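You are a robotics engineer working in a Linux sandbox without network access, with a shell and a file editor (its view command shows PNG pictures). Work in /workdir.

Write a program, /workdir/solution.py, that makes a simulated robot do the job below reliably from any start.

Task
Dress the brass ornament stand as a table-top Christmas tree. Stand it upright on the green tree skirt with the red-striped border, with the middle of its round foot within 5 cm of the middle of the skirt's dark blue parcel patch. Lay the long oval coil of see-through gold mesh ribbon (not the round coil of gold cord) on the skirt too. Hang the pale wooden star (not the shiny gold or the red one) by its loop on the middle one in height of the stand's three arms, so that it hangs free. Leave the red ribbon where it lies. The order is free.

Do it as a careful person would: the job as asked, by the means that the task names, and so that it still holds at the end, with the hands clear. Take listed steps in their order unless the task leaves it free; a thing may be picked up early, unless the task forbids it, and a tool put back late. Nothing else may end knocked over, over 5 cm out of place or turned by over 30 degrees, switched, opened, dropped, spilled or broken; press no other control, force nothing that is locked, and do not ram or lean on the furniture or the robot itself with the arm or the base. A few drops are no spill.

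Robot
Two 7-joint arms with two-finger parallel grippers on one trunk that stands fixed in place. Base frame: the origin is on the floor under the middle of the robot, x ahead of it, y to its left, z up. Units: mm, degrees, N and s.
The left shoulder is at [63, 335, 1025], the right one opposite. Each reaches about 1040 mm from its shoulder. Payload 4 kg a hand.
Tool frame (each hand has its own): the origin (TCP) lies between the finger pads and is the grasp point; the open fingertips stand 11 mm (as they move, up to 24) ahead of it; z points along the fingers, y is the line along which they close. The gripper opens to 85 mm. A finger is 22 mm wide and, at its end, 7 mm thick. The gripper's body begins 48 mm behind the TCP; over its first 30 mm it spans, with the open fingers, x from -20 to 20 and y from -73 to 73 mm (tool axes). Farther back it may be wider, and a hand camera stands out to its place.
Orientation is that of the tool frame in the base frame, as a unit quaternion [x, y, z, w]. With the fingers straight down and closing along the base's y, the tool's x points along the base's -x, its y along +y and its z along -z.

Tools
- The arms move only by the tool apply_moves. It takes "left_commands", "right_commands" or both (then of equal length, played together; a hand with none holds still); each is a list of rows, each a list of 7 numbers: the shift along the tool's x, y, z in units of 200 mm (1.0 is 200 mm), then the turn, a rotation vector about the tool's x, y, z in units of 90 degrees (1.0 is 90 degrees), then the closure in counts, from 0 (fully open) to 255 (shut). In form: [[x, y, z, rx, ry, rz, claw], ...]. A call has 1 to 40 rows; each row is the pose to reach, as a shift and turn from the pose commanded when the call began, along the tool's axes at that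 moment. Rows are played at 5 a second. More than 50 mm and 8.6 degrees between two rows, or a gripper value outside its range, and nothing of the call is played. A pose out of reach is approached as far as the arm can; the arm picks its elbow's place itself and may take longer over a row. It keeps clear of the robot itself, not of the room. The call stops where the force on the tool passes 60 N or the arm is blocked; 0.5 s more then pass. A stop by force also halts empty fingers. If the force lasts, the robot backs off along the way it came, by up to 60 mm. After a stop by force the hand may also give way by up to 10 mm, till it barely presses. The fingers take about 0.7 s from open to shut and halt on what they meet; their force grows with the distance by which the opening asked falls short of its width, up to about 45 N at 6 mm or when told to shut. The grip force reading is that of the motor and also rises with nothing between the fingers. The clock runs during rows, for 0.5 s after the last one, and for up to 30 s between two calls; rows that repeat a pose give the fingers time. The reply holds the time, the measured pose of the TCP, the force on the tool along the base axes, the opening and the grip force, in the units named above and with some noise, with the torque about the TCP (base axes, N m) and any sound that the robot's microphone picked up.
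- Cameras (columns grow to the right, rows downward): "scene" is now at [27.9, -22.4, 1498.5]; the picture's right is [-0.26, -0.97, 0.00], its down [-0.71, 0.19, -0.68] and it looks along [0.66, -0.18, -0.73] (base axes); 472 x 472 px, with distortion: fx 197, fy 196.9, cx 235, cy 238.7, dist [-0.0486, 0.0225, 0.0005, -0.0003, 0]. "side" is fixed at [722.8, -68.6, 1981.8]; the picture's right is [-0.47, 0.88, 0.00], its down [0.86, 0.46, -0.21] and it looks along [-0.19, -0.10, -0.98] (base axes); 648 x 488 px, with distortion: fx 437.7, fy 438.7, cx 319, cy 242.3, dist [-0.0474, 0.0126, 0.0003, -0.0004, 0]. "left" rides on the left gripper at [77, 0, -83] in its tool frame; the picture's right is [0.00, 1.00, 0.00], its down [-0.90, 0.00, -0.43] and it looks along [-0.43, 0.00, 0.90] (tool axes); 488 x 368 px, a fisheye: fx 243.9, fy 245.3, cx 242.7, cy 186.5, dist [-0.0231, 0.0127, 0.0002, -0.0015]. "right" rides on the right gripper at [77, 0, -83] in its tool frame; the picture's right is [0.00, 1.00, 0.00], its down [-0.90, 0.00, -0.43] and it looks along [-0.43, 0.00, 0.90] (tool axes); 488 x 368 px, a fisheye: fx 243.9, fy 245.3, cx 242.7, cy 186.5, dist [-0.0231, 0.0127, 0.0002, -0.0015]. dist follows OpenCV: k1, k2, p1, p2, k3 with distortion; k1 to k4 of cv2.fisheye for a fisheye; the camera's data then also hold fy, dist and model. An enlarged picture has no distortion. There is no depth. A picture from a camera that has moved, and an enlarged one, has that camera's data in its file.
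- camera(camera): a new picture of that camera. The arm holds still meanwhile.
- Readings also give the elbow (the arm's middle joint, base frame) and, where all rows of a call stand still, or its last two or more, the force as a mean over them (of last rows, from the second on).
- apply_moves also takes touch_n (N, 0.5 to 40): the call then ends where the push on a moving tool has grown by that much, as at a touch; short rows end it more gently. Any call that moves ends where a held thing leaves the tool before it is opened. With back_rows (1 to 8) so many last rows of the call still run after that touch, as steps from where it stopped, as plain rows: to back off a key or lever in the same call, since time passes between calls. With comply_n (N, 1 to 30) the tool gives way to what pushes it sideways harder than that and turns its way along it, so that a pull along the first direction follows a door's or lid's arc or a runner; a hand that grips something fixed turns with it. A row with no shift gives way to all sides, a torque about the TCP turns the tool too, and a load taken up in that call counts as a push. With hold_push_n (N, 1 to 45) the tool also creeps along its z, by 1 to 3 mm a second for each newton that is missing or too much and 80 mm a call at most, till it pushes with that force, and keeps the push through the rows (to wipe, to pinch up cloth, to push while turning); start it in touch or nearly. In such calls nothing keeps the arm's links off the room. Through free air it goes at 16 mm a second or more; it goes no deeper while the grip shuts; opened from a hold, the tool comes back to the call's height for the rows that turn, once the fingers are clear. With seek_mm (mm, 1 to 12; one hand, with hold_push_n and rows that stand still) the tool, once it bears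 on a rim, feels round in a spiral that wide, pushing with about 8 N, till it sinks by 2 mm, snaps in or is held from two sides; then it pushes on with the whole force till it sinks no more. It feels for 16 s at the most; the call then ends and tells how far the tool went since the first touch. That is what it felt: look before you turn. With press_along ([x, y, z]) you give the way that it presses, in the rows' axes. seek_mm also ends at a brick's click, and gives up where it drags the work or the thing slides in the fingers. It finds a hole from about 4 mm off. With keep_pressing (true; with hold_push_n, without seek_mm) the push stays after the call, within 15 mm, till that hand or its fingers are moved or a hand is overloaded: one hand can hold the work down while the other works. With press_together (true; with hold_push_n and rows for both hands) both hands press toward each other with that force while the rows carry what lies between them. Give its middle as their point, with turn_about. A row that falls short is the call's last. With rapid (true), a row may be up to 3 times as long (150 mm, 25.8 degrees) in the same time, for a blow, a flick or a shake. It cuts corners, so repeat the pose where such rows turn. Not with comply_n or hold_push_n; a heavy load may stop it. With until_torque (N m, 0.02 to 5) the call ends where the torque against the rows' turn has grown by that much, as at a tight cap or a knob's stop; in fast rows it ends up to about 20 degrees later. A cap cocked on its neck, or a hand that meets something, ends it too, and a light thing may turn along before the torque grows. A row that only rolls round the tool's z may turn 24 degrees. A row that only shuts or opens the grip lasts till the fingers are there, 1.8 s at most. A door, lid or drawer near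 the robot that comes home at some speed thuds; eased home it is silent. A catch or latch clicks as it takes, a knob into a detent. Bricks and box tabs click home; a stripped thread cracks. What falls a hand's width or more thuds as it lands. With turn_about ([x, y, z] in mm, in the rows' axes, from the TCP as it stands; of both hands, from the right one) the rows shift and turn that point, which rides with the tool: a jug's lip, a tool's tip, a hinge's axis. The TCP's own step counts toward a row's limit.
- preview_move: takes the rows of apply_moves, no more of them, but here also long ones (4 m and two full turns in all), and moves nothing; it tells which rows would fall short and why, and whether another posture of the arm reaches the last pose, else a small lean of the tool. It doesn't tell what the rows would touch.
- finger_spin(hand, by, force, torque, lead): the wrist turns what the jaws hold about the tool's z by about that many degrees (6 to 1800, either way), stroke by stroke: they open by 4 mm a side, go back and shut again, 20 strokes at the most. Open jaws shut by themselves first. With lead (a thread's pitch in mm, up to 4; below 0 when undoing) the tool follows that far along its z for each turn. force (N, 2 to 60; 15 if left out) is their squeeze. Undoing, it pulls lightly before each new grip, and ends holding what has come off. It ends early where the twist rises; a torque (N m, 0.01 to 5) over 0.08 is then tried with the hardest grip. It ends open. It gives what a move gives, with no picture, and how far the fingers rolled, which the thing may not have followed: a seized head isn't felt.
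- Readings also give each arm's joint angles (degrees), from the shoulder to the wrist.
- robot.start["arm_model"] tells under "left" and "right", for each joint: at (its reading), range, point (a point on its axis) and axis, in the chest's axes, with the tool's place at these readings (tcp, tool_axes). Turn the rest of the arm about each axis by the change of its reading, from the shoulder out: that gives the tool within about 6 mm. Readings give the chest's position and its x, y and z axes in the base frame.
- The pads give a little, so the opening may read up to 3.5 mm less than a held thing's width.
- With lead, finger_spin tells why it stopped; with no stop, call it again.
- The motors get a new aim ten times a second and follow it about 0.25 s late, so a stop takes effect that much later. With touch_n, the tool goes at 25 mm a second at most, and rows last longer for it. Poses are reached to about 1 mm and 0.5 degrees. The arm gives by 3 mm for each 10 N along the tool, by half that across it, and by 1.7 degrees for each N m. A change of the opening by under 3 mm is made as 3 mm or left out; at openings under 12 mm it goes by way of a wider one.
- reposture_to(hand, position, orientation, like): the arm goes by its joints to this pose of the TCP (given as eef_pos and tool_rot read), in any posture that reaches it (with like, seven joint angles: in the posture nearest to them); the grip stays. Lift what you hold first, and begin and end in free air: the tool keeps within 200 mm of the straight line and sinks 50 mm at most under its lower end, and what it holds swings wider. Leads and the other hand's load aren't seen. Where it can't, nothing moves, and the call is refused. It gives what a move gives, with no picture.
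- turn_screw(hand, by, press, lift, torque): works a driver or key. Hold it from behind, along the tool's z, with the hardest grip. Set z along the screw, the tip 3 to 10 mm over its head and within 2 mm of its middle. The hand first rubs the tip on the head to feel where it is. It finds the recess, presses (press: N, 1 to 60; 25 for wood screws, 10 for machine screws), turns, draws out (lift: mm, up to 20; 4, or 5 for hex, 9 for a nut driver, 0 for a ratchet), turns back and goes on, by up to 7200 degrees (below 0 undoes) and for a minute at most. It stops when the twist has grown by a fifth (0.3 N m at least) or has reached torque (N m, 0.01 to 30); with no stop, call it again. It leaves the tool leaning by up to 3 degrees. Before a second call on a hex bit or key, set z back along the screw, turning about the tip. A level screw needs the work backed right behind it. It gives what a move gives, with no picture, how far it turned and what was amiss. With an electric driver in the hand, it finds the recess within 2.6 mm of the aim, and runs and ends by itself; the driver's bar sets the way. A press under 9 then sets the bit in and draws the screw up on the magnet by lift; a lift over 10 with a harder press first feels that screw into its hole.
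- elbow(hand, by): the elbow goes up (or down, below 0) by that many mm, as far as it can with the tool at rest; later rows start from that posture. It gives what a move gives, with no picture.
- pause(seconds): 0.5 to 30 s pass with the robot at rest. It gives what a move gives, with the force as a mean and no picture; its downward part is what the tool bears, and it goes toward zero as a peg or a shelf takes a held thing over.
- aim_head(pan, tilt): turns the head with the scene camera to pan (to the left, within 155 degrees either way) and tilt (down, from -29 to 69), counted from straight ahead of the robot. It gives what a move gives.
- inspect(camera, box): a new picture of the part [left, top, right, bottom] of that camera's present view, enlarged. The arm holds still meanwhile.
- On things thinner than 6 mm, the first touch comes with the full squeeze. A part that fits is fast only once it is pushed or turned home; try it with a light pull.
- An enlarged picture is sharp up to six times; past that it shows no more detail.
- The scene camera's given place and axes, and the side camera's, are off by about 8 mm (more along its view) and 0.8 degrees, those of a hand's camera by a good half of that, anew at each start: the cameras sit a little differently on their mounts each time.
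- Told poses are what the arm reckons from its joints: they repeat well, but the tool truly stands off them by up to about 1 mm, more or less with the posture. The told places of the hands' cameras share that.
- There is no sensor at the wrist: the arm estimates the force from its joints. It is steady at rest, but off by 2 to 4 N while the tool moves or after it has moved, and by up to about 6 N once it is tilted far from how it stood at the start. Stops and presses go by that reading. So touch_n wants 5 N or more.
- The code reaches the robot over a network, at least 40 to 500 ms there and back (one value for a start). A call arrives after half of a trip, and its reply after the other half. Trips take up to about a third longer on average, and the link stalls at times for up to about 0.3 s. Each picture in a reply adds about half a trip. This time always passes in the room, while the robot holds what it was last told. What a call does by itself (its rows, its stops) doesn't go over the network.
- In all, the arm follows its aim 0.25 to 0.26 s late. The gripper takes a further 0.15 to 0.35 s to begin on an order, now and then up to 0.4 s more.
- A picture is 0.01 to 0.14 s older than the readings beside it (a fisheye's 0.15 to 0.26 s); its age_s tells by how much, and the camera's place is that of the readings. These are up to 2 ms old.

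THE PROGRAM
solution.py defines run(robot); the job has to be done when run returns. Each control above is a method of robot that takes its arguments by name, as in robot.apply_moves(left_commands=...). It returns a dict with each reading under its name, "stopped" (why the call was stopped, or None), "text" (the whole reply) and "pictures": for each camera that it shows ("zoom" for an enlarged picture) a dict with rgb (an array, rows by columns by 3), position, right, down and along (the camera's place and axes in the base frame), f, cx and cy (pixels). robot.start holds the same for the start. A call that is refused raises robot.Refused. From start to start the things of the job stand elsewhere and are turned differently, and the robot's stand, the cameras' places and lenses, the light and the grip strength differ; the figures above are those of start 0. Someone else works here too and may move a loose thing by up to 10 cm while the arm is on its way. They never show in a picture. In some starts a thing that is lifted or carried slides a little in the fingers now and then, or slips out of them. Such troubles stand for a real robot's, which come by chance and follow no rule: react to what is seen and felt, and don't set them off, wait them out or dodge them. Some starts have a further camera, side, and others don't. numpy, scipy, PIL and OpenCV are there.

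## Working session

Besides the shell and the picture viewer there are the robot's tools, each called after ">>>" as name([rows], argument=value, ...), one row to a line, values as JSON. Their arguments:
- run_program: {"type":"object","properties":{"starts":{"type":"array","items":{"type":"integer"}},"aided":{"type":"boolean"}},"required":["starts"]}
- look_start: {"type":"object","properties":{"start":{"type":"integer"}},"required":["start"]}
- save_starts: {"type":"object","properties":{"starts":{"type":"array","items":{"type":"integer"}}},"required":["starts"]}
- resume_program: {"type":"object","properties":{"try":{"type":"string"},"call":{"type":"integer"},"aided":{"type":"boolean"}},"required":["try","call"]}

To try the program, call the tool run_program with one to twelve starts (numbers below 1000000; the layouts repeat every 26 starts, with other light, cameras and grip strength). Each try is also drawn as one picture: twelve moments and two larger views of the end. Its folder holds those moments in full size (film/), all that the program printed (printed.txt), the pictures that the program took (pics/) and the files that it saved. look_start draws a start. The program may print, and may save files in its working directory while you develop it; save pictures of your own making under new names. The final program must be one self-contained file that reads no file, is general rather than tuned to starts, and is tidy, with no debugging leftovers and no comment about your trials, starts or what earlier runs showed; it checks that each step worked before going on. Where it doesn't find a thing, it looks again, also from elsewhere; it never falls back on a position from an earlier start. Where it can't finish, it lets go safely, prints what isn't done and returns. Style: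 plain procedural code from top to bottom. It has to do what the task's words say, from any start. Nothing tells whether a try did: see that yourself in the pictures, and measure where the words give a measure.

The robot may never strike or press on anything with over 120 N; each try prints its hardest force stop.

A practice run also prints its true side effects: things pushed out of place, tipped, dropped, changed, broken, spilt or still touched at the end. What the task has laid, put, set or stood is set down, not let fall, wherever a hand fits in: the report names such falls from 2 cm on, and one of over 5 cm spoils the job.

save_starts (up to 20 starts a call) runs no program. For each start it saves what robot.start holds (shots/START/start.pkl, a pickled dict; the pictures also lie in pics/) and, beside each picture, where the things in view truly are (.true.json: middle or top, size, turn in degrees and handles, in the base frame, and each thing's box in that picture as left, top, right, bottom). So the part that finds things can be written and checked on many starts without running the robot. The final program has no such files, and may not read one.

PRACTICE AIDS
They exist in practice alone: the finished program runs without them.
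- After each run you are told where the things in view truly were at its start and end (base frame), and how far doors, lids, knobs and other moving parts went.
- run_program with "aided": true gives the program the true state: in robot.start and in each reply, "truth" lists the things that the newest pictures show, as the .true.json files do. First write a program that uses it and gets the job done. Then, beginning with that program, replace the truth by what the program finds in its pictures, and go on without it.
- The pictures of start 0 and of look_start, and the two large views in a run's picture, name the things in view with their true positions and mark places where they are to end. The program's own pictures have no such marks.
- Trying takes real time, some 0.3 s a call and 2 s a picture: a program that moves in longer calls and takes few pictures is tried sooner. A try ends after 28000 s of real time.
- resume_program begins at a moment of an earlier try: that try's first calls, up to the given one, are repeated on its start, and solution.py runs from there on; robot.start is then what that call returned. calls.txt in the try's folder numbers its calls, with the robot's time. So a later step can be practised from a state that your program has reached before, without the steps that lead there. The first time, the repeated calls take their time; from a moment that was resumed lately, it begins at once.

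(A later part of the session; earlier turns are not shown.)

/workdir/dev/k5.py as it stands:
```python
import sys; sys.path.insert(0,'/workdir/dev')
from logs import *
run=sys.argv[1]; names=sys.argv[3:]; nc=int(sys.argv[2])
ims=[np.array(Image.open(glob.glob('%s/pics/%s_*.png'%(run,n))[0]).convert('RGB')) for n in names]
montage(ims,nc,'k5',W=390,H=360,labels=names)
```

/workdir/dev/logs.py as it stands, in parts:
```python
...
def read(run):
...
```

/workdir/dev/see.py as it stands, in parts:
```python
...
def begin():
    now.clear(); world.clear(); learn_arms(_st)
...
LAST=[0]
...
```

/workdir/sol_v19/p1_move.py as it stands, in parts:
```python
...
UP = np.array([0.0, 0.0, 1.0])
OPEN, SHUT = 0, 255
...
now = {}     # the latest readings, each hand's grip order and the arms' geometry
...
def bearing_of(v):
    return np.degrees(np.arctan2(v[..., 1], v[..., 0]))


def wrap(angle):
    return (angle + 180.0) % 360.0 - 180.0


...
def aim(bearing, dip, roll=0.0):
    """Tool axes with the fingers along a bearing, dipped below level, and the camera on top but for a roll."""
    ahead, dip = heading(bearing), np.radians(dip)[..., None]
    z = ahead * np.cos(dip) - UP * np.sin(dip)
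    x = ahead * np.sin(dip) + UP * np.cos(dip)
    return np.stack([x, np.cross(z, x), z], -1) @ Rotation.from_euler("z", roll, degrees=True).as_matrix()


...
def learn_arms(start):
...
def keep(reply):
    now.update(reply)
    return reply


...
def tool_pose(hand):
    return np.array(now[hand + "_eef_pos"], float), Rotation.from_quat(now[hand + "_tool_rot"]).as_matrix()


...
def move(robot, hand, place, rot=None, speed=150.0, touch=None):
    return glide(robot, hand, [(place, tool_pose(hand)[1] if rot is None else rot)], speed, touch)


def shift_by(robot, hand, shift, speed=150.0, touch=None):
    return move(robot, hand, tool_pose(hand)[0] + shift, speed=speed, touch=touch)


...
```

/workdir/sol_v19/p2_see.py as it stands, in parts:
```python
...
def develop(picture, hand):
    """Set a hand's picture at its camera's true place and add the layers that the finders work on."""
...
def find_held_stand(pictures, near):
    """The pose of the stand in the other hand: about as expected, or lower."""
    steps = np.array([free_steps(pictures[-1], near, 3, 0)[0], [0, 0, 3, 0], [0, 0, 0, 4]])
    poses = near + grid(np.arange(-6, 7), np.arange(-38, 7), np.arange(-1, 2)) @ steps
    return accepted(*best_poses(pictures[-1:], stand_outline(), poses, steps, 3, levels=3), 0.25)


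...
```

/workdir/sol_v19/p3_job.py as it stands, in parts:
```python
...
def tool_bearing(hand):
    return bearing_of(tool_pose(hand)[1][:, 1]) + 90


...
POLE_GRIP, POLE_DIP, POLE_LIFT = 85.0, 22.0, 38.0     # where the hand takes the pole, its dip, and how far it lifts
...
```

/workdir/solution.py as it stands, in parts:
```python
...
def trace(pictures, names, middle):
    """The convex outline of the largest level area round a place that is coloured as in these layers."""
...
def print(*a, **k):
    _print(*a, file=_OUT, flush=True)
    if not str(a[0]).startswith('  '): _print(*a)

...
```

```bash
cd /workdir && cp dev/final_v18.py solution.py && awk '/> carry_stand/{f=1} f{print} /< carry_stand/{exit}' runs/052_start198/trace.txt | grep -v "## TRUE" | cut -c1-170 | head -80; diff <(head -64 runs/051_start198/calls.txt) <(head -64 runs/052_start198/calls.txt) | head -20
```

```text
  > carry_stand [] 
   #25 t64 repost r p[629, -466, 1341] q[1, 0, 2, 88, 45, 35, -46] F[-1.5, 2.4, -0.1] o85.1/0  
   #26 t66 repost r p[713, -632, 1368] q[-33, 14, -9, 83, 55, -2, -39] F[0.1, 2.1, -1.1] o85.1/0  
   #27 t69 repost r p[670, -780, 1312] q[-57, 28, -8, 78, 76, -41, -45] F[0.5, 1.5, -0.6] o85.1/0  
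   #28 t72 repost r p[490, -843, 1183] q[-81, 42, -8, 73, 96, -79, -49] F[1.8, 1.5, -0.6] o85.1/0  
   #29 t75 repost r p[573, -531, 868] q[-57, 65, -14, 71, 131, -83, -45] F[1.8, -1.0, 2.2] o85.1/0  
    @ find_post [ 633.4 -398.6  763.9   10.1] 0.70 ok err [-1.8 -1.8  3.9  1.1]
   #31 t77 apply_ r p[602, -460, 862] q[-51, 63, -15, 79, 127, -74, -42] F[-0.3, 1.3, -0.7] o85.1/0  
    @ find_post [ 634.2 -398.4  763.9   10.1] 0.59 ok err [-0.9 -1.6  3.9  1.1]
   #33 t82 apply_ r p[634, -399, 849] q[-46, 64, -18, 82, 123, -67, -41] F[-2.5, -1.1, -1.7] o85.1/0  
   #34 t84 apply_ r p[634, -399, 849] q[-46, 64, -18, 82, 123, -67, -41] F[-2.8, -1.3, -1.4] o11.5/38  
    @ find_held_stand [ 629.5 -400.6  765.7    9.6] 0.79 ok err [-5.7 -3.8  5.7  0.6]
    @@ sag -1.5 true 4.2
   #37 t87 apply_ r p[635, -398, 886] q[-46, 60, -19, 82, 124, -68, -45] F[-0.1, 0.4, -0.1] o11.5/38  
    @ find_held_stand [ 630.1 -399.5  765.7    9.9] 0.79 ok err [-5.4 -3.6  5.7 -0.1]
    @@ sag 35.3 true 41.0
   #40 t90 apply_ r p[634, -399, 925] q[-46, 56, -18, 83, 124, -70, -48] F[0.8, 0.1, -10.0] o11.5/37  
    @ find_held_stand [ 629.1 -400.9  769.6    9.6] 0.88 ok err [-5.4 -3.   5.6 -0.4]
    @@ sag 70.7 true 76.3
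   #43 t93 apply_ r p[634, -399, 958] q[-46, 52, -18, 82, 123, -72, -51] F[0.1, 1.7, -8.1] o11.5/38  
    @ find_held_stand [ 629.3 -400.9  802.     9.7] 0.84 ok err [-5.2 -3.   6.  -0.3]
    @@ sag 70.8 true 76.8
   #46 t96 apply_ r p[635, -364, 959] q[-46, 49, -21, 92, 117, -63, -47] F[-0.4, 0.7, -9.6] o11.5/38  
    @ find_held_stand [ 630.  -366.   803.6    4.4] 0.74 ok err [-5.  -2.6  6.6 -0.6]
    @@ sag 70.0 true 76.6
   #49 t98 apply_ r p[637, -331, 959] q[-45, 46, -23, 100, 109, -55, -42] F[-0.2, -1.3, -8.7] o11.5/38  
    @ find_held_stand [ 632.2 -332.9  803.5   -0.2] 0.80 ok err [-5.7 -1.9  6.5 -1.2]
    @@ sag 70.5 true 77.0
   #52 t100 apply_ r p[639, -298, 959] q[-43, 44, -26, 108, 97, -47, -35] F[0.5, 1.1, -8.2] o11.5/38  
    @ find_held_stand [ 634.4 -299.6  802.9   -4.7] 0.86 ok err [-5.1 -2.3  5.9 -0.7]
    @@ sag 70.9 true 76.8
   #55 t103 apply_ r p[640, -263, 959] q[-41, 43, -31, 114, 83, -40, -24] F[1.0, -0.5, -9.6] o11.5/38  
    @ find_held_stand [ 636.4 -265.1  803.5   -8.8] 0.76 ok err [-3.8 -2.6  5.5  0.2]
    @@ sag 70.7 true 76.2
   #58 t105 apply_ r p[642, -231, 959] q[-35, 41, -30, 120, 62, -39, -11] F[-1.9, 0.3, -8.6] o11.5/38  
    @ find_held_stand [ 637.4 -232.5  803.9  -13.8] 0.60 ok err [-4.6 -2.9  6.9  0.2]
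    @@ sag 70.3 true 77.2
   #61 t108 apply_ r p[643, -195, 959] q[-25, 39, -27, 124, 43, -42, -1] F[-1.2, 0.3, -8.5] o11.5/38  
    @ find_held_stand [ 638.3 -197.1  803.   -17.7] 0.63 ok err [-4.7 -2.3  6.   0.3]
    @@ sag 70.7 true 76.7
   #64 t110 apply_ r p[645, -162, 959] q[-14, 37, -24, 126, 25, -45, 6] F[0.7, -1.2, -9.3] o11.5/38  
    @ find_held_stand [ 640.8 -164.5  802.9  -22.7] 0.63 ok err [-4.2 -2.8  4.9  0.3]
    @@ sag 71.5 true 76.4
   #67 t112 apply_ r p[647, -129, 961] q[-3, 36, -21, 126, 9, -47, 10] F[0.6, 0.6, -9.3] o11.5/38  
    @ find_held_stand [ 642.7 -130.8  803.4  -26.8] 0.71 ok err [-4.5 -2.   5.4  0.2]
    @@ sag 72.3 true 77.7
   #70 t115 apply_ r p[648, -95, 960] q[9, 36, -18, 125, -8, -49, 15] F[-0.2, -0.3, -8.3] o11.5/38  
    @ find_held_stand [643.9 -97.1 802.7 -31.8] 0.69 ok err [-3.3 -2.9  4.7  1.2]
    @@ sag 72.1 true 76.8
   #73 t117 apply_ r p[649, -61, 961] q[18, 37, -16, 122, -22, -50, 19] F[-0.7, 1.3, -9.1] o11.5/38  
    @ find_held_stand [645.1 -63.2 803.6 -35.3] 0.66 ok err [-3.5 -3.   4.6  1.7]
    @@ sag 72.1 true 76.7
   #76 t119 apply_ r p[651, -28, 960] q[28, 39, -14, 116, -37, -51, 24] F[0.8, -0.5, -9.1] o11.5/37  
    @ find_held_stand [647.3 -30.2 799.5 -41.1] 0.62 ok err [-2.5 -3.4  3.5  0.9]
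    @@ sag 75.2 true 78.7
   #79 t122 apply_ r p[651, 7, 964] q[35, 40, -14, 109, -52, -52, 32] F[0.7, -0.7, -8.9] o11.5/38  
    @ find_held_stand [648.3   4.9 802.4 -47.7] 0.66 ok err [-3.  -1.7  4.4 -0.7]
    @@ sag 76.7 true 81.1
   #82 t124 apply_ r p[654, 40, 965] q[41, 44, -13, 101, -64, -55, 39] F[0.8, 1.2, -10.3] o11.5/37  
    @ find_held_stand [650.5  37.9 803.9 -50.2] 0.60 ok err [-2.5 -2.2  4.9  1.8]
    @@ sag 76.4 true 81.3
   #85 t127 apply_ r p[654, 73, 965] q[45, 47, -13, 91, -75, -58, 47] F[-2.0, 0.9, -10.4] o11.5/38  
    @ find_held_stand [651.7  71.2 804.2 -52.5] 0.57 ok err [-3.  -3.1  5.2  3.5]
    @@ sag 75.7 true 80.9
   #88 t129 apply_ r p[657, 107, 964] q[49, 52, -13, 80, -83, -63, 54] F[0.2, 1.4, -9.1] o11.5/38  
    @ find_held_stand [654.3 105.4 802.2 -59.4] 0.70 ok err [-2.3 -2.4  4.2  1.6]
    @@ sag 76.9 true 81.1
   #91 t134 apply_ r p[657, 108, 938] q[50, 55, -12, 81, -81, -63, 51] F[1.0, 1.4, -4.1] o11.5/38 stopped in row 18 (right hand): the force on the tool changed by as much
   #92 t137 apply_ r p[657, 108, 938] q[50, 55, -12, 80, -81, -63, 51] F[0.9, 0.9, -0.3] o85.1/0  
   #93 t142 apply_ r p[656, 108, 859] q[51, 63, -10, 80, -77, -63, 42] F[-0.2, 2.1, 0.6] o85.1/0  
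   #94 t143 apply_ r p[656, 108, 859] q[51, 63, -10, 80, -77, -63, 42] F[-0.2, 2.1, 0.6] o85.1/0  
   #95 t146 apply_ r p[510, 125, 886] q[63, 56, -14, 92, -85, -74, 36] F[0.5, 1.0, -0.8] o85.1/0  
  < carry_stand None t146
5c5
< 5 13.8 s reposture_to
---
> 5 13.7 s reposture_to
9c9
< 9 23.9 s reposture_to
---
> 9 23.8 s reposture_to
12c12
< 12 29.8 s reposture_to
---
> 12 29.7 s reposture_to
14,64c14,64
< 14 33.7 s reposture_to
< 15 35.8 s reposture_to
< 16 35.9 s camera
< 17 47.0 s reposture_to
< 18 49.6 s reposture_to
< 19 52.2 s reposture_to
< 20 54.9 s reposture_to
```

```bash
cd /workdir && cat > dev/probe.py <<'EOF'
import pickle
def run(robot):
    s = robot.start
    print({k: s[k] for k in s if k.startswith('right_') and 'joint' not in k and 'elbow' not in k}, s.get('stopped'))
    r = robot.camera(camera='left')
    print([(t['centre'], t.get('yaw'), t.get('tilt'), t.get('foot_top_z')) for t in r.get('truth', []) if t['name'] == 'brass ornament stand'])
    p = robot.pause(seconds=0.5)
    print('pause', p['right_contact_force'], p['right_ft_torque'], p['right_opening'])
    pickle.dump(dict(start={k: v for k, v in s.items() if k != 'pictures'}, reply=r), open('probe.pkl', 'wb'))
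EOF
cp dev/probe.py solution.py
```

```text
(no output)
```

>>> resume_program(try="runs/051_start198", call=44, aided=true)

```text
start 198: the program ran to its end; ended at 94 s after 2 calls; force stops 0; side effects: ornament stand is still touched; picture: runs/053_start198/film.png
truly, at the start (base frame, mm): brass ornament stand middle [640.0, -380.0, 952.0], turned -106.0 degrees; tree skirt middle [676.0, 15.0, 766.0], its own corners [[529.0, -136.0, 771.0], [530.0, -136.0, 776.0], [529.0, -136.0, 762.0], [529.0, -136.0, 767.0]], 26% lying open; gold wired mesh ribbon middle [658.0, 331.0, 792.0], its own corners [[520.0, 325.0, 760.0], [520.0, 325.0, 823.0], [681.0, 392.0, 823.0], [681.0, 392.0, 760.0]], 14% lying open; wooden star ornament middle [380.0, -153.0, 764.0], turned 180.0 degrees; middle arm of the stand top [704.0, -386.0, 1022.0], turned 99.0 degrees
truly, at the end (base frame, mm): brass ornament stand middle [645.0, -314.0, 989.0], turned -115.0 degrees; tree skirt middle [676.0, 15.0, 766.0], its own corners [[529.0, -136.0, 771.0], [530.0, -136.0, 776.0], [529.0, -136.0, 762.0], [529.0, -136.0, 767.0]], 26% lying open; gold wired mesh ribbon middle [658.0, 331.0, 792.0], its own corners [[520.0, 325.0, 760.0], [520.0, 325.0, 823.0], [681.0, 392.0, 823.0], [681.0, 392.0, 760.0]], 14% lying open; wooden star ornament middle [380.0, -153.0, 764.0], turned 180.0 degrees; middle arm of the stand top [708.0, -330.0, 1058.0], turned 90.0 degrees; gold cord garland middle [464.0, 597.0, 765.0]; red ribbon middle [596.0, 431.0, 762.0], its own corners [[825.0, 462.0, 767.0], [825.0, 399.0, 767.0], [363.0, 399.0, 762.0], [363.0, 462.0, 762.0]], 38% lying open; pine cone ornament middle [375.0, 780.0, 810.0], turned -90.0 degrees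; right back drawer middle [503.0, -92.0, 584.0], slid to 0.0 (shut 0.0, open 320.0); pine cone ornament middle [450.0, 780.0, 810.0], turned -90.0 degrees; glass candle cup middle [1000.0, -548.0, 821.0], turned 180.0 degrees; banded green bauble middle [668.0, 525.0, 798.0], turned -135.0 degrees; wire sleigh middle [1000.0, -566.0, 837.0], turned 180.0 degrees; matte green bauble middle [668.0, 596.0, 798.0], turned -135.0 degrees; silver bell ornament middle [525.0, 780.0, 806.0], turned -90.0 degrees
truly, parts that move: right back drawer slides from 0 (shut) to 320 (open) mm: 0 at the start, 0 to 0 on the way, 0 at the end
{'right_eef_pos': [636.4, -329.9, 886.8], 'right_tool_rot': [0.739, 0.377, 0.495, -0.256], 'right_contact_force': [0.5, -1.2, -8.5], 'right_ft_torque': [0.17, 0.01, 0.16], 'right_opening': 11.5, 'right_grip_force': 37.8} None
[([645.0, -314.0, 989.0], -115.0, 0, [796.0, 1182.0])]
pause [0.9, 1.3, -9.5] [0.13, -0.05, 0.02] 11.5
```

>>> resume_program(try="runs/051_start198", call=47, aided=true)

```text
start 198: the program ran to its end; ended at 97 s after 2 calls; force stops 0; side effects: ornament stand is still touched; picture: runs/054_start198/film.png
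truly, at the start (base frame, mm): brass ornament stand middle [640.0, -380.0, 952.0], turned -106.0 degrees; tree skirt middle [676.0, 15.0, 766.0], its own corners [[529.0, -136.0, 771.0], [530.0, -136.0, 776.0], [529.0, -136.0, 762.0], [529.0, -136.0, 767.0]], 26% lying open; gold wired mesh ribbon middle [658.0, 331.0, 792.0], its own corners [[520.0, 325.0, 760.0], [520.0, 325.0, 823.0], [681.0, 392.0, 823.0], [681.0, 392.0, 760.0]], 14% lying open; wooden star ornament middle [380.0, -153.0, 764.0], turned 180.0 degrees; middle arm of the stand top [704.0, -386.0, 1022.0], turned 99.0 degrees
truly, at the end (base frame, mm): brass ornament stand middle [636.0, -295.0, 961.0], turned -120.0 degrees; tree skirt middle [676.0, 16.0, 766.0], its own corners [[529.0, -136.0, 771.0], [530.0, -135.0, 776.0], [529.0, -136.0, 762.0], [529.0, -136.0, 767.0]], 26% lying open; gold wired mesh ribbon middle [658.0, 331.0, 792.0], its own corners [[520.0, 325.0, 760.0], [520.0, 325.0, 823.0], [681.0, 392.0, 823.0], [681.0, 392.0, 760.0]], 14% lying open; wooden star ornament middle [380.0, -153.0, 764.0], turned 180.0 degrees; middle arm of the stand top [693.0, -321.0, 1032.0], turned 85.0 degrees; gold cord garland middle [464.0, 597.0, 765.0]; right back drawer middle [503.0, -92.0, 584.0], slid to 0.0 (shut 0.0, open 320.0); red ribbon middle [596.0, 431.0, 762.0], its own corners [[825.0, 462.0, 767.0], [825.0, 399.0, 767.0], [363.0, 399.0, 762.0], [363.0, 462.0, 762.0]], 38% lying open; pine cone ornament middle [375.0, 780.0, 810.0], turned -90.0 degrees; pine cone ornament middle [450.0, 780.0, 810.0], turned -90.0 degrees; banded green bauble middle [668.0, 525.0, 798.0], turned -135.0 degrees; matte green bauble middle [668.0, 596.0, 798.0], turned -135.0 degrees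; silver bell ornament middle [525.0, 780.0, 806.0], turned -90.0 degrees; glass candle cup middle [1000.0, -548.0, 821.0], turned 180.0 degrees
truly, parts that move: right back drawer slides from 0 (shut) to 320 (open) mm: 0 at the start, 0 to 0 on the way, 0 at the end
{'right_eef_pos': [639.5, -296.6, 890.1], 'right_tool_rot': [0.751, 0.349, 0.51, -0.233], 'right_contact_force': [0.0, 0.2, 1.3], 'right_ft_torque': [0.25, -0.04, -0.01], 'right_opening': 11.2, 'right_grip_force': 32.0} None
[([636.0, -295.0, 961.0], -120.0, 6, [758.0, 1163.0])]
pause [2.7, 1.4, 1.9] [0.14, -0.06, 0.06] 11.2
```

>>> resume_program(try="runs/051_start198", call=50, aided=true)

```text
start 198: the program ran to its end; ended at 99 s after 2 calls; force stops 0; side effects: ornament stand is still touched; picture: runs/055_start198/film.png
truly, at the start (base frame, mm): brass ornament stand middle [640.0, -380.0, 952.0], turned -106.0 degrees; tree skirt middle [676.0, 15.0, 766.0], its own corners [[529.0, -136.0, 771.0], [530.0, -136.0, 776.0], [529.0, -136.0, 762.0], [529.0, -136.0, 767.0]], 26% lying open; gold wired mesh ribbon middle [658.0, 331.0, 792.0], its own corners [[520.0, 325.0, 760.0], [520.0, 325.0, 823.0], [681.0, 392.0, 823.0], [681.0, 392.0, 760.0]], 14% lying open; wooden star ornament middle [380.0, -153.0, 764.0], turned 180.0 degrees; middle arm of the stand top [704.0, -386.0, 1022.0], turned 99.0 degrees
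truly, at the end (base frame, mm): brass ornament stand middle [637.0, -265.0, 960.0], turned -124.0 degrees; tree skirt middle [677.0, 21.0, 766.0], its own corners [[535.0, -128.0, 771.0], [536.0, -129.0, 776.0], [535.0, -128.0, 762.0], [535.0, -127.0, 767.0]], 25% lying open; gold wired mesh ribbon middle [658.0, 331.0, 792.0], its own corners [[520.0, 325.0, 760.0], [520.0, 325.0, 823.0], [681.0, 392.0, 823.0], [681.0, 392.0, 760.0]], 14% lying open; wooden star ornament middle [380.0, -153.0, 764.0], turned 180.0 degrees; middle arm of the stand top [692.0, -294.0, 1031.0], turned 81.0 degrees; gold cord garland middle [464.0, 597.0, 765.0]; right back drawer middle [503.0, -92.0, 584.0], slid to 0.0 (shut 0.0, open 320.0); red ribbon middle [596.0, 431.0, 762.0], its own corners [[825.0, 462.0, 767.0], [825.0, 399.0, 767.0], [363.0, 399.0, 762.0], [363.0, 462.0, 762.0]], 38% lying open; pine cone ornament middle [375.0, 780.0, 810.0], turned -90.0 degrees; pine cone ornament middle [450.0, 780.0, 810.0], turned -90.0 degrees; banded green bauble middle [668.0, 525.0, 798.0], turned -135.0 degrees; matte green bauble middle [668.0, 596.0, 798.0], turned -135.0 degrees; silver bell ornament middle [525.0, 780.0, 806.0], turned -90.0 degrees
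truly, parts that move: right back drawer slides from 0 (shut) to 320 (open) mm: 0 at the start, 0 to 0 on the way, 0 at the end
{'right_eef_pos': [639.1, -268.1, 889.5], 'right_tool_rot': [0.768, 0.317, 0.516, -0.211], 'right_contact_force': [-2.0, -6.0, 6.4], 'right_ft_torque': [0.12, -0.08, 0.11], 'right_opening': 11.5, 'right_grip_force': 37.5} None
[([637.0, -265.0, 960.0], -124.0, 5, [758.0, 1162.0])]
pause [-2.0, -6.1, 6.7] [0.09, -0.05, 0.11] 11.5
```

```bash
cd /workdir && cp dev/final_v18.py solution.py && cat > dev/k6.py <<'EOF'
import glob, re, numpy as np
rows=[]
for f in sorted(glob.glob('runs/0[2-5]*/trace.txt')):
    txt=open(f).read()
    if '@@ sag' not in txt: continue
    for ci,carry in enumerate(txt.split('> carry_stand')[1:]):
        carry=carry.split('< carry_stand')[0]
        last=None; first=None; k=0
        for l in carry.split('\n'):
            m=re.match(r'\s+#(\d+) t\d+ apply_ r p\[(.*?)\] q.*F\[(.*?)\] o([\d.]+)/(\d+)',l)
            if m: last=(int(m[1]),np.array(eval(m[2])),np.array(eval(m[3])),float(m[4]),float(m[5]))
            m=re.match(r'\s+@ find_held_stand \[(.*?)\] ([\d.]+)',l)
            if m: sc=float(m[2])
            m=re.match(r'\s+@@ sag (\S+) true ?(\S*)',l)
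            if m:
                if first is None: first=last; s0=float(m[1]); t0=float(m[2]) if m[2] else np.nan; continue
                k+=1
                t=float(m[2]) if m[2] else np.nan
                rows.append((f[5:17],ci,k,last[0],last[2][2]-first[2][2],last[2][2],first[2][2],last[1][2]-first[1][2]-(float(m[1])-s0),last[1][2]-first[1][2]-(t-t0),sc,last[3],last[4]))
A=np.array([r[4:] for r in rows])
air=A[:,3]>22
print(len(A),'airborne by vision',air.sum())
print('dFz airborne pct',np.percentile(A[air,0],[0,1,10,50,90,99,99.7,100]).round(1))
print('Fz airborne pct',np.percentile(A[air,1],[0,1,10,50,90,99,99.7,100]).round(1))
print('Fz0 pct',np.percentile(A[:,2],[0,1,10,50,90,99,100]).round(1))
for r in rows:
    if r[7]<=22 or r[4]>-4.5 or r[5]>-5.5: print(r[0],r[1],r[2],'#%d'%r[3],'dFz %.1f Fz %.1f Fz0 %.1f height seen %.0f true %.0f score %.2f open %.1f/%.0f'%r[4:])
EOF
python3 dev/k6.py
```

```text
1164 airborne by vision 1155
dFz airborne pct [-13.9 -12.8 -10.6  -9.1  -7.6  -5.6  -4.8  -4.3]
Fz airborne pct [-13.4 -12.6 -11.1  -9.   -7.   -5.8  -5.4  -4.7]
Fz0 pct [-3.6 -3.5 -2.1  0.   2.2  3.3  4.2]
025_start79/ 0 6 #54 dFz -8.0 Fz -4.7 Fz0 3.3 height seen 38 true 37 score 0.86 open 11.6/34
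025_start79/ 0 13 #75 dFz -8.3 Fz -5.0 Fz0 3.3 height seen 38 true 38 score 0.64 open 11.6/35
025_start79/ 0 14 #78 dFz -8.1 Fz -4.8 Fz0 3.3 height seen 39 true 38 score 0.65 open 11.6/35
025_start88/ 0 5 #46 dFz 3.1 Fz -0.5 Fz0 -3.6 height seen 3 true 1 score 0.54 open 11.5/41
030_start119 0 3 #40 dFz 2.8 Fz 2.1 Fz0 -0.7 height seen 2 true 0 score 0.69 open 11.5/24
030_start125 0 3 #39 dFz -0.7 Fz 0.3 Fz0 1.0 height seen -0 true 0 score 0.39 open 11.5/33
030_start129 0 1 #36 dFz -9.4 Fz -8.8 Fz0 0.6 height seen 5 true 6 score 0.30 open 11.5/21
032_start121 1 1 #96 dFz 3.1 Fz 2.8 Fz0 -0.3 height seen 0 true 0 score 0.68 open 11.1/39
033_start138 0 17 #86 dFz -5.5 Fz -5.3 Fz0 0.2 height seen 37 true nan score 0.68 open 11.5/39
033_start139 1 1 #116 dFz -10.3 Fz -12.8 Fz0 -2.5 height seen 3 true nan score 0.70 open 11.1/24
034_start123 0 1 #36 dFz -2.4 Fz -2.0 Fz0 0.4 height seen -0 true -0 score 0.46 open 11.5/37
042_start160 0 16 #82 dFz -4.3 Fz -6.0 Fz0 -1.7 height seen 38 true 36 score 0.64 open 11.5/28
052_start198 0 1 #37 dFz 1.3 Fz -0.1 Fz0 -1.4 height seen 0 true 0 score 0.79 open 11.5/38
052_start198 0 2 #40 dFz -8.6 Fz -10.0 Fz0 -1.4 height seen 4 true 4 score 0.88 open 11.5/37
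```

```bash
cd /workdir && cat > dev/k7.py <<'EOF'
exec(open('/workdir/dev/see.py').read()); exec(open('/workdir/sol/p3_job.py').read())
import json
def load(run,n,cam):
    f=glob.glob('%s/pics/%s_*.png'%(run,n))[0]; p=json.load(open(f[:-3]+'json')); p['rgb']=np.array(Image.open(f).convert('RGB'))
    for k in ('position','right','down','along'): p[k]=np.array(p[k],float)
    return p
for probe,pics in (('053',('058','059')),('054',('062','063')),('055',('065','066'))):
    d=pickle.load(open('runs/%s_start198/probe.pkl'%probe,'rb')); begin(); now.update(d['start'])
    P=[develop(load('runs/051_start198',n,'left'),'left') for n in pics]
    st=[t for t in d['reply']['truth'] if t['name']=='brass ornament stand'][0]
    if probe=='053': turn=wrap(st['yaw']+115)-tool_bearing('right')
    exp=np.r_[tool_pose('right')[0]-POLE_GRIP*UP,tool_bearing('right')+turn]
    f=find_held_stand(P,exp); print(probe,'exp',exp,'found',f,'%.2f'%LAST[0],'true z',st['foot_top_z'],st['tilt'])
    print(d['start']['text'] if probe=='054' else '')
EOF
python3 dev/k7.py
```

```text
053 exp [ 636.4 -329.9  801.8    0. ] found [ 631.9 -331.8  802.1    0.5] 0.72 true z [796.0, 1182.0] 0

054 exp [ 639.5 -296.6  805.1   -4.6] found [ 629.3 -301.   777.3  -14.6] 0.17 true z [758.0, 1163.0] 6
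t: 95.0
left_eef_pos: [363.2, 500.7, 1082.1]
left_tool_rot: [0.669, -0.349, 0.582, 0.303]
left_contact_force: [-0.9, 0.2, -1.4]
left_ft_torque: [-0.09, -0.09, 0.07]
left_opening: 85.1
left_grip_force: 0.1
left_joint angles: [-104.7, 46.7, -50.2, 104.5, -39.5, 83.3, 128.1]
left_elbow: [-24.1, 621.1, 1316.9]
right_eef_pos: [639.5, -296.6, 890.1]
right_tool_rot: [0.751, 0.349, 0.51, -0.233]
right_contact_force: [0.0, 0.2, 1.3]
right_ft_torque: [0.25, -0.04, -0.01]
right_opening: 11.2
right_grip_force: 32.0
right_joint angles: [-44.7, 54.5, -29.3, 108.3, 93.7, -42.9, -22.0]
right_elbow: [297.2, -573.9, 1271.9]
right joints allow a turn about the tool's z of: [150.0, -260.0]
chest position: [0.1, 0.2, 1024.7]
chest axes: [[1.0, -0.0001, 0.0001], [0.0001, 1.0, 0.0], [-0.0001, 0.0, 1.0]]
head pan, tilt: [-9.3, 50.4]
055 exp [ 639.1 -268.1  804.5   -9.5] found [ 620.1 -276.6  774.1  -16.5] 0.20 true z [758.0, 1162.0] 5
```

```bash
cd /workdir && cat sol/p1_move.py > solution.py && cat >> solution.py <<'EOF'

def run(robot):
    keep(robot.start); learn_arms(robot.start); now["right grip"] = SHUT
    def show(tag): print(tag, now['t'], now['right_eef_pos'], now['right_contact_force'], now['right_opening'], now.get('stopped'))
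    show('start')
    b = bearing_of(tool_pose("right")[1][:, 1]) + 90
    p = tool_pose("right")[0]
    print(move(robot, "right", p + [2.5, 34, 0], aim(b - 4.6, 22.0), speed=70, touch=7)); show('leg')
    keep(robot.pause(seconds=0.5)); show('pause')
    if now['right_contact_force'][2] < -4:
        move(robot, "right", p + [0, -60, -32], speed=40); show('low')
        for k in range(3):
            print(shift_by(robot, "right", np.array([60.0 * (-1) ** k, 0, -6]), speed=25, touch=7)); show('slope')
EOF

```

```text
(no output)
```

>>> resume_program(try="runs/051_start198", call=46)

```text
start 198: the program ran to its end; ended at 97 s after 2 calls; force stops 0; side effects: ornament stand is still touched; picture: runs/056_start198/film.png
truly, at the start (base frame, mm): brass ornament stand middle [640.0, -380.0, 952.0], turned -106.0 degrees; tree skirt middle [676.0, 15.0, 766.0], its own corners [[529.0, -136.0, 771.0], [530.0, -136.0, 776.0], [529.0, -136.0, 762.0], [529.0, -136.0, 767.0]], 26% lying open; gold wired mesh ribbon middle [658.0, 331.0, 792.0], its own corners [[520.0, 325.0, 760.0], [520.0, 325.0, 823.0], [681.0, 392.0, 823.0], [681.0, 392.0, 760.0]], 14% lying open; wooden star ornament middle [380.0, -153.0, 764.0], turned 180.0 degrees; middle arm of the stand top [704.0, -386.0, 1022.0], turned 99.0 degrees
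truly, at the end (base frame, mm): brass ornament stand middle [639.0, -299.0, 960.0], turned -119.0 degrees; tree skirt middle [676.0, 16.0, 766.0], its own corners [[529.0, -136.0, 771.0], [530.0, -135.0, 776.0], [529.0, -136.0, 762.0], [529.0, -136.0, 767.0]], 26% lying open; gold wired mesh ribbon middle [658.0, 331.0, 792.0], its own corners [[520.0, 325.0, 760.0], [520.0, 325.0, 823.0], [681.0, 392.0, 823.0], [681.0, 392.0, 760.0]], 14% lying open; wooden star ornament middle [380.0, -153.0, 764.0], turned 180.0 degrees; middle arm of the stand top [696.0, -325.0, 1032.0], turned 86.0 degrees; gold cord garland middle [464.0, 597.0, 765.0]; right back drawer middle [503.0, -92.0, 584.0], slid to 0.0 (shut 0.0, open 320.0); red ribbon middle [596.0, 431.0, 762.0], its own corners [[825.0, 462.0, 767.0], [825.0, 399.0, 767.0], [363.0, 399.0, 762.0], [363.0, 462.0, 762.0]], 38% lying open; pine cone ornament middle [375.0, 780.0, 810.0], turned -90.0 degrees; pine cone ornament middle [450.0, 780.0, 810.0], turned -90.0 degrees; banded green bauble middle [668.0, 525.0, 798.0], turned -135.0 degrees; matte green bauble middle [668.0, 596.0, 798.0], turned -135.0 degrees; silver bell ornament middle [525.0, 780.0, 806.0], turned -90.0 degrees; glass candle cup middle [1000.0, -548.0, 821.0], turned 180.0 degrees
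truly, parts that move: right back drawer slides from 0 (shut) to 320 (open) mm: 0 at the start, 0 to 0 on the way, 0 at the end
start 93.3 [636.6, -330.5, 885.9] [1.0, 1.3, -9.5] 11.5 None
False
leg 95.5 [639.5, -304.5, 888.3] [0.6, 1.4, 1.4] 12.5 stopped in row 4 (right hand): the force on the tool changed by as much as was asked; the commanded pose now lies on the row's line, as far along as the tool got
pause 96.6 [638.6, -303.7, 887.4] [-0.9, 1.4, 0.5] 11.2 None
```

```bash
cd /workdir && cp dev/final_v18.py solution.py && cat dev/steps.py | head -30; sed -n '128,232p' runs/051_start199/calls.txt | tr '\n' ';'; echo; ls runs/051_start199/pics | grep png | tail -52 | tr '\n' ' '; echo; ls runs/051_start201/pics | grep png | tail -22 | tr '\n' ' '
```

```text
"""Steps of a clean-build try, from its pictures' camera data."""
import sys, glob, json, os, re
import numpy as np
for r in sys.argv[1:]:
    ev = []; hand = None
    for f in sorted(glob.glob(r + '/pics/*.json'), key=lambda f: int(os.path.basename(f).split('_')[0])):
        n, cam = os.path.basename(f)[:-5].split('_')
        if int(n) == 0: continue
        d = json.load(open(f))
        if cam == 'zoom': ev[-1]['zoom'] = True
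        else: ev.append(dict(n=int(n), cam=cam, p=np.array(d['position']), a=np.array(d['along']), d=np.array(d['down']), zoom=False))
    s = ''
    for e in ev:
        z = 0.9 * e['a'] - 0.43 * e['d']; x = -0.43 * e['a'] - 0.9 * e['d']; tcp = e['p'] - 77 * x + 83 * z
        dip = np.degrees(np.arcsin(-z[2] / np.linalg.norm(z)))
        if e['cam'] == 'left': c = 'w' if e['zoom'] else 'L'
        elif tcp[2] > 1200: c = 'R'
        elif abs(dip - 22) < 2.5 and not e['zoom']: c = 'g'
        elif abs(dip - 5) < 1.5 and 990 < tcp[2] < 1000 or abs(dip - 5) < 1.5 and 950 < tcp[2] < 990: c = 'h'
        elif dip > 40 and tcp[2] < 830: c = 'p'
        else: c = 'r'
        s += c
    short = re.sub(r'(.)\1{2,}', lambda m: m.group(1) + str(len(m.group(0))), s)
    print(r[-12:], 'stand carries', len(re.findall('w+', s)), 'star picks', len(re.findall('p+', s)), short, open(r + '/printed.txt').read().strip())
128 182.2 s inspect;129 183.3 s camera;130 183.6 s inspect;131 188.9 s reposture_to;132 192.3 s reposture_to;133 192.3 s camera;134 192.6 s inspect;135 195.8 s apply_moves;136 195.9 s camera;137 197.9 s apply_moves;138 202.2 s apply_moves;139 203.1 s apply_moves;140 204.7 s apply_moves;141 207.4 s apply_moves;142 210.8 s reposture_to;143 213.4 s reposture_to;144 216.0 s reposture_to;145 218.7 s reposture_to;146 221.2 s reposture_to;147 223.4 s apply_moves;148 223.4 s camera;149 223.7 s inspect;150 224.1 s camera;151 224.3 s inspect;152 227.2 s reposture_to;153 227.3 s camera;154 227.5 s inspect;155 231.1 s reposture_to;156 231.1 s camera;157 231.4 s inspect;158 232.6 s camera;159 232.9 s inspect;160 237.4 s reposture_to;161 239.7 s reposture_to;162 241.9 s reposture_to;163 244.2 s reposture_to;164 246.8 s reposture_to;165 246.8 s camera;166 247.1 s inspect;167 250.5 s apply_moves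;168 250.6 s camera;169 252.8 s apply_moves;170 257.8 s apply_moves;171 258.7 s apply_moves;172 260.8 s apply_moves;173 263.5 s apply_moves;174 266.8 s reposture_to;175 269.5 s reposture_to;176 278.1 s apply_moves;177 279.8 s apply_moves;178 281.9 s apply_moves;179 285.7 s apply_moves;180 289.2 s reposture_to;181 289.3 s camera;182 289.5 s inspect;183 290.8 s camera;184 291.0 s inspect;185 294.7 s reposture_to;186 294.8 s camera;187 295.0 s inspect;188 298.1 s apply_moves;189 298.2 s camera;190 300.3 s apply_moves;191 305.2 s apply_moves;192 306.1 s apply_moves;193 307.9 s apply_moves;194 310.6 s apply_moves;195 313.7 s reposture_to;196 316.0 s reposture_to;197 319.0 s reposture_to;198 322.0 s reposture_to;199 325.1 s reposture_to;200 328.1 s reposture_to;201 328.1 s camera;202 328.3 s inspect;203 330.8 s apply_moves;204 330.9 s camera;205 331.0 s inspect;206 334.4 s apply_moves;207 334.5 s camera;208 334.6 s inspect;209 336.8 s apply_moves;210 338.4 s apply_moves;211 341.8 s apply_moves;212 341.8 s camera;213 342.0 s inspect;214 346.7 s reposture_to;215 350.3 s reposture_to;216 353.5 s reposture_to;217 353.6 s camera;218 358.9 s reposture_to;219 361.8 s reposture_to;220 364.0 s reposture_to;221 364.1 s camera;222 369.4 s apply_moves;223 371.6 s apply_moves;224 376.3 s apply_moves;225 382.1 s apply_moves;226 386.6 s apply_moves;227 388.8 s apply_moves;228 391.3 s apply_moves;229 393.0 s apply_moves;230 396.5 s reposture_to;231 399.3 s reposture_to;232 399.3 s camera;
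137_zoom.png 147_right.png 148_zoom.png 149_right.png 151_right.png 152_zoom.png 153_right.png 155_zoom.png 158_right.png 159_zoom.png 162_right.png 176_right.png 177_zoom.png 178_right.png 179_zoom.png 181_right.png 182_zoom.png 185_right.png 186_zoom.png 187_right.png 188_zoom.png 195_right.png 196_zoom.png 198_right.png 213_right.png 214_zoom.png 215_right.png 216_zoom.png 219_right.png 220_zoom.png 222_right.png 236_right.png 237_zoom.png 239_right.png 240_zoom.png 242_right.png 243_zoom.png 247_right.png 248_zoom.png 253_left.png 257_left.png 270_left.png 278_right.png 279_zoom.png 280_right.png 281_right.png 282_zoom.png 283_right.png 284_zoom.png 287_right.png 288_zoom.png 295_left.png 
130_right.png 131_zoom.png 133_right.png 147_right.png 148_zoom.png 150_right.png 151_zoom.png 154_right.png 155_zoom.png 159_right.png 160_zoom.png 169_left.png 174_left.png 187_left.png 194_right.png 195_zoom.png 196_right.png 197_right.png 198_zoom.png 202_right.png 203_zoom.png 211_left.png 
```

View /workdir/runs/051_start199/film.png

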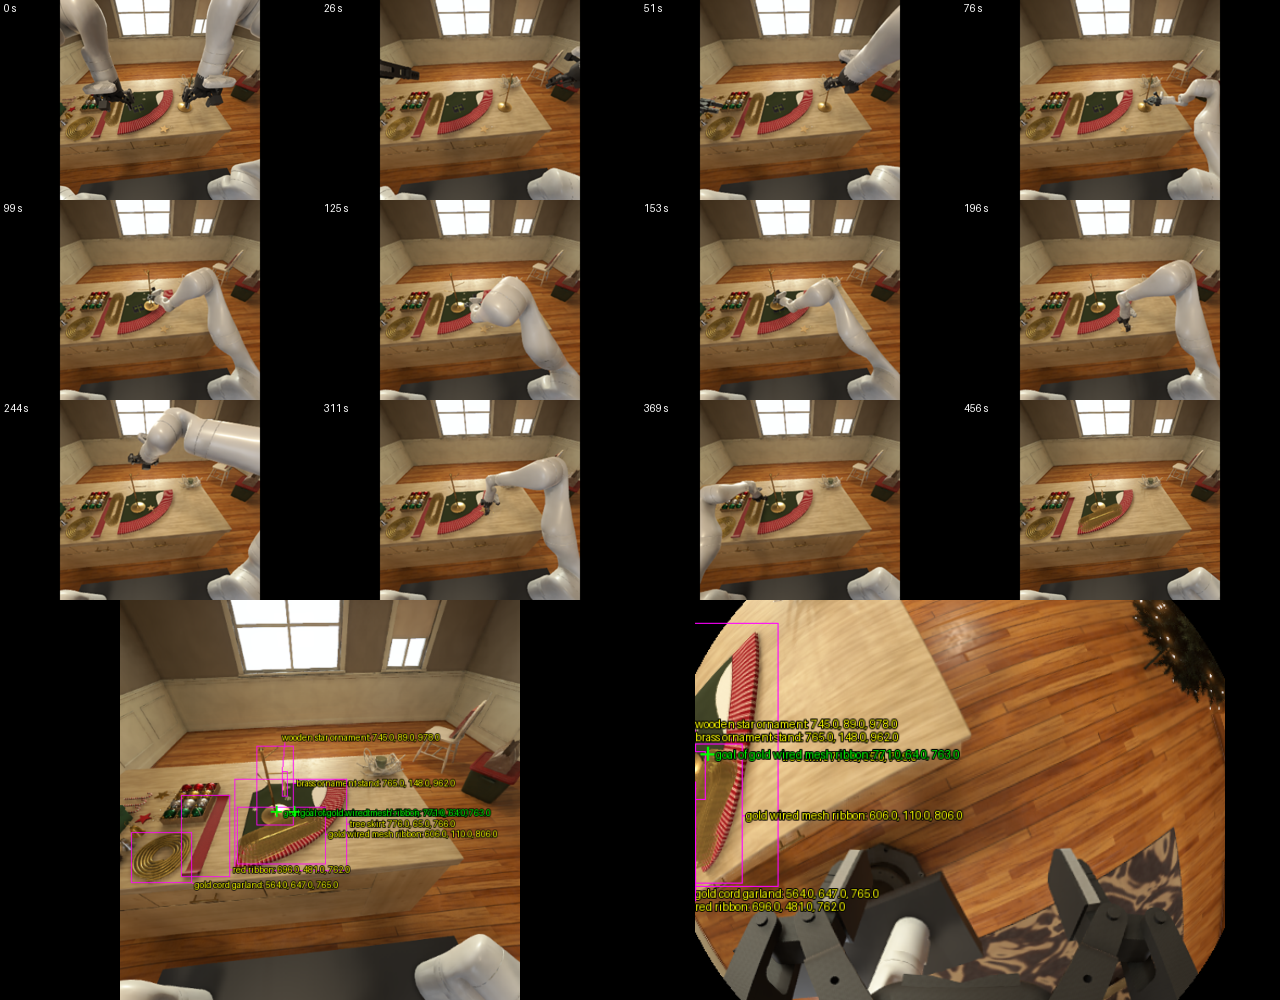

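```bash
cd /workdir && cat > dev/probe.py <<'EOF'
def run(robot):
    s = robot.start
    print({k: s[k] for k in s if k.startswith('right_') and 'joint' not in k and 'elbow' not in k}, s.get('stopped'), [l for l in s['text'].split('\n') if l.split(':')[0] not in s and 'allow' not in l])
    r = robot.camera(camera='right')
    print([(t['centre'], t.get('yaw'), t.get('tilt'), t.get('foot_top_z')) for t in r.get('truth', []) if t['name'] == 'wooden star ornament'])
EOF
cp dev/probe.py solution.py; python3 dev/k5.py runs/051_start199 4 159 162 176 177 179 186 188 196 198 214 220 222
```

```text
(no output)
```

>>> resume_program(try="runs/051_start199", call=145, aided=true)

```text
start 199: the program ran to its end; ended at 219 s after 1 calls; force stops 0; side effects: star is still touched; picture: runs/057_start199/film.png
truly, at the start (base frame, mm): brass ornament stand middle [729.0, -311.0, 952.0], turned -127.0 degrees; tree skirt middle [776.0, 65.0, 766.0], its own corners [[629.0, -86.0, 771.0], [630.0, -86.0, 776.0], [629.0, -86.0, 762.0], [629.0, -86.0, 767.0]], 26% lying open; gold wired mesh ribbon middle [758.0, 381.0, 792.0], its own corners [[620.0, 375.0, 760.0], [620.0, 375.0, 823.0], [781.0, 442.0, 823.0], [781.0, 442.0, 760.0]], 14% lying open; wooden star ornament middle [480.0, -103.0, 764.0], turned 180.0 degrees; middle arm of the stand top [787.0, -340.0, 1022.0], turned 78.0 degrees
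truly, at the end (base frame, mm): brass ornament stand middle [765.0, 148.0, 962.0], turned 151.0 degrees; tree skirt middle [776.0, 65.0, 766.0], its own corners [[629.0, -86.0, 771.0], [630.0, -86.0, 776.0], [629.0, -86.0, 762.0], [629.0, -86.0, 767.0]], 26% lying open; gold wired mesh ribbon middle [758.0, 381.0, 792.0], its own corners [[620.0, 375.0, 760.0], [620.0, 375.0, 823.0], [781.0, 442.0, 823.0], [781.0, 442.0, 760.0]], 14% lying open; wooden star ornament middle [576.0, -121.0, 947.0], turned -35.0 degrees; middle arm of the stand top [746.0, 87.0, 1032.0], turned -4.0 degrees; right back drawer middle [604.0, -42.0, 584.0], slid to 0.0 (shut 0.0, open 320.0); gold cord garland middle [564.0, 647.0, 765.0]; red ribbon middle [696.0, 481.0, 762.0], its own corners [[925.0, 512.0, 767.0], [925.0, 449.0, 767.0], [463.0, 449.0, 762.0], [463.0, 512.0, 762.0]], 38% lying open
truly, parts that move: right back drawer slides from 0 (shut) to 320 (open) mm: 0 at the start, 0 to 0 on the way, 0 at the end; middle back drawer slides from 0 (shut) to 320 (open) mm: 0 at the start, 0 to 0 on the way, 0 at the end
{'right_eef_pos': [564.2, -129.0, 943.2], 'right_tool_rot': [0.75, 0.316, 0.209, -0.542], 'right_contact_force': [-1.5, -2.1, -1.8], 'right_ft_torque': [0.39, 0.09, -0.32], 'right_opening': 76.2, 'right_grip_force': 26.0} None []
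[([576.0, -121.0, 947.0], -35.0, 67, [890.0, 1005.0])]
```

>>> resume_program(try="runs/051_start199", call=149, aided=true)

```text
start 199: the program ran to its end; ended at 224 s after 1 calls; force stops 0; side effects: none; picture: runs/058_start199/film.png
truly, at the start (base frame, mm): brass ornament stand middle [729.0, -311.0, 952.0], turned -127.0 degrees; tree skirt middle [776.0, 65.0, 766.0], its own corners [[629.0, -86.0, 771.0], [630.0, -86.0, 776.0], [629.0, -86.0, 762.0], [629.0, -86.0, 767.0]], 26% lying open; gold wired mesh ribbon middle [758.0, 381.0, 792.0], its own corners [[620.0, 375.0, 760.0], [620.0, 375.0, 823.0], [781.0, 442.0, 823.0], [781.0, 442.0, 760.0]], 14% lying open; wooden star ornament middle [480.0, -103.0, 764.0], turned 180.0 degrees; middle arm of the stand top [787.0, -340.0, 1022.0], turned 78.0 degrees
truly, at the end (base frame, mm): brass ornament stand middle [765.0, 148.0, 962.0], turned 151.0 degrees; tree skirt middle [776.0, 65.0, 766.0], its own corners [[629.0, -86.0, 771.0], [630.0, -86.0, 776.0], [629.0, -86.0, 762.0], [629.0, -86.0, 767.0]], 26% lying open; gold wired mesh ribbon middle [758.0, 381.0, 792.0], its own corners [[620.0, 375.0, 760.0], [620.0, 375.0, 823.0], [781.0, 442.0, 823.0], [781.0, 442.0, 760.0]], 14% lying open; wooden star ornament middle [693.0, 28.0, 774.0], turned 104.0 degrees; middle arm of the stand top [746.0, 87.0, 1032.0], turned -4.0 degrees; right back drawer middle [604.0, -42.0, 584.0], slid to 0.0 (shut 0.0, open 320.0); gold cord garland middle [564.0, 647.0, 765.0]; red ribbon middle [696.0, 481.0, 762.0], its own corners [[925.0, 512.0, 767.0], [925.0, 449.0, 767.0], [463.0, 449.0, 762.0], [463.0, 512.0, 762.0]], 38% lying open
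truly, parts that move: right back drawer slides from 0 (shut) to 320 (open) mm: 0 at the start, 0 to 0 on the way, 0 at the end
{'right_eef_pos': [729.2, -13.8, 962.5], 'right_tool_rot': [0.477, 0.581, 0.516, -0.41], 'right_contact_force': [-1.9, -1.5, 0.1], 'right_ft_torque': [0.06, 0.11, -0.32], 'right_opening': 85.3, 'right_grip_force': 0.1} None []
[([693.0, 28.0, 774.0], 104.0, 90, [770.0, 779.0])]
```

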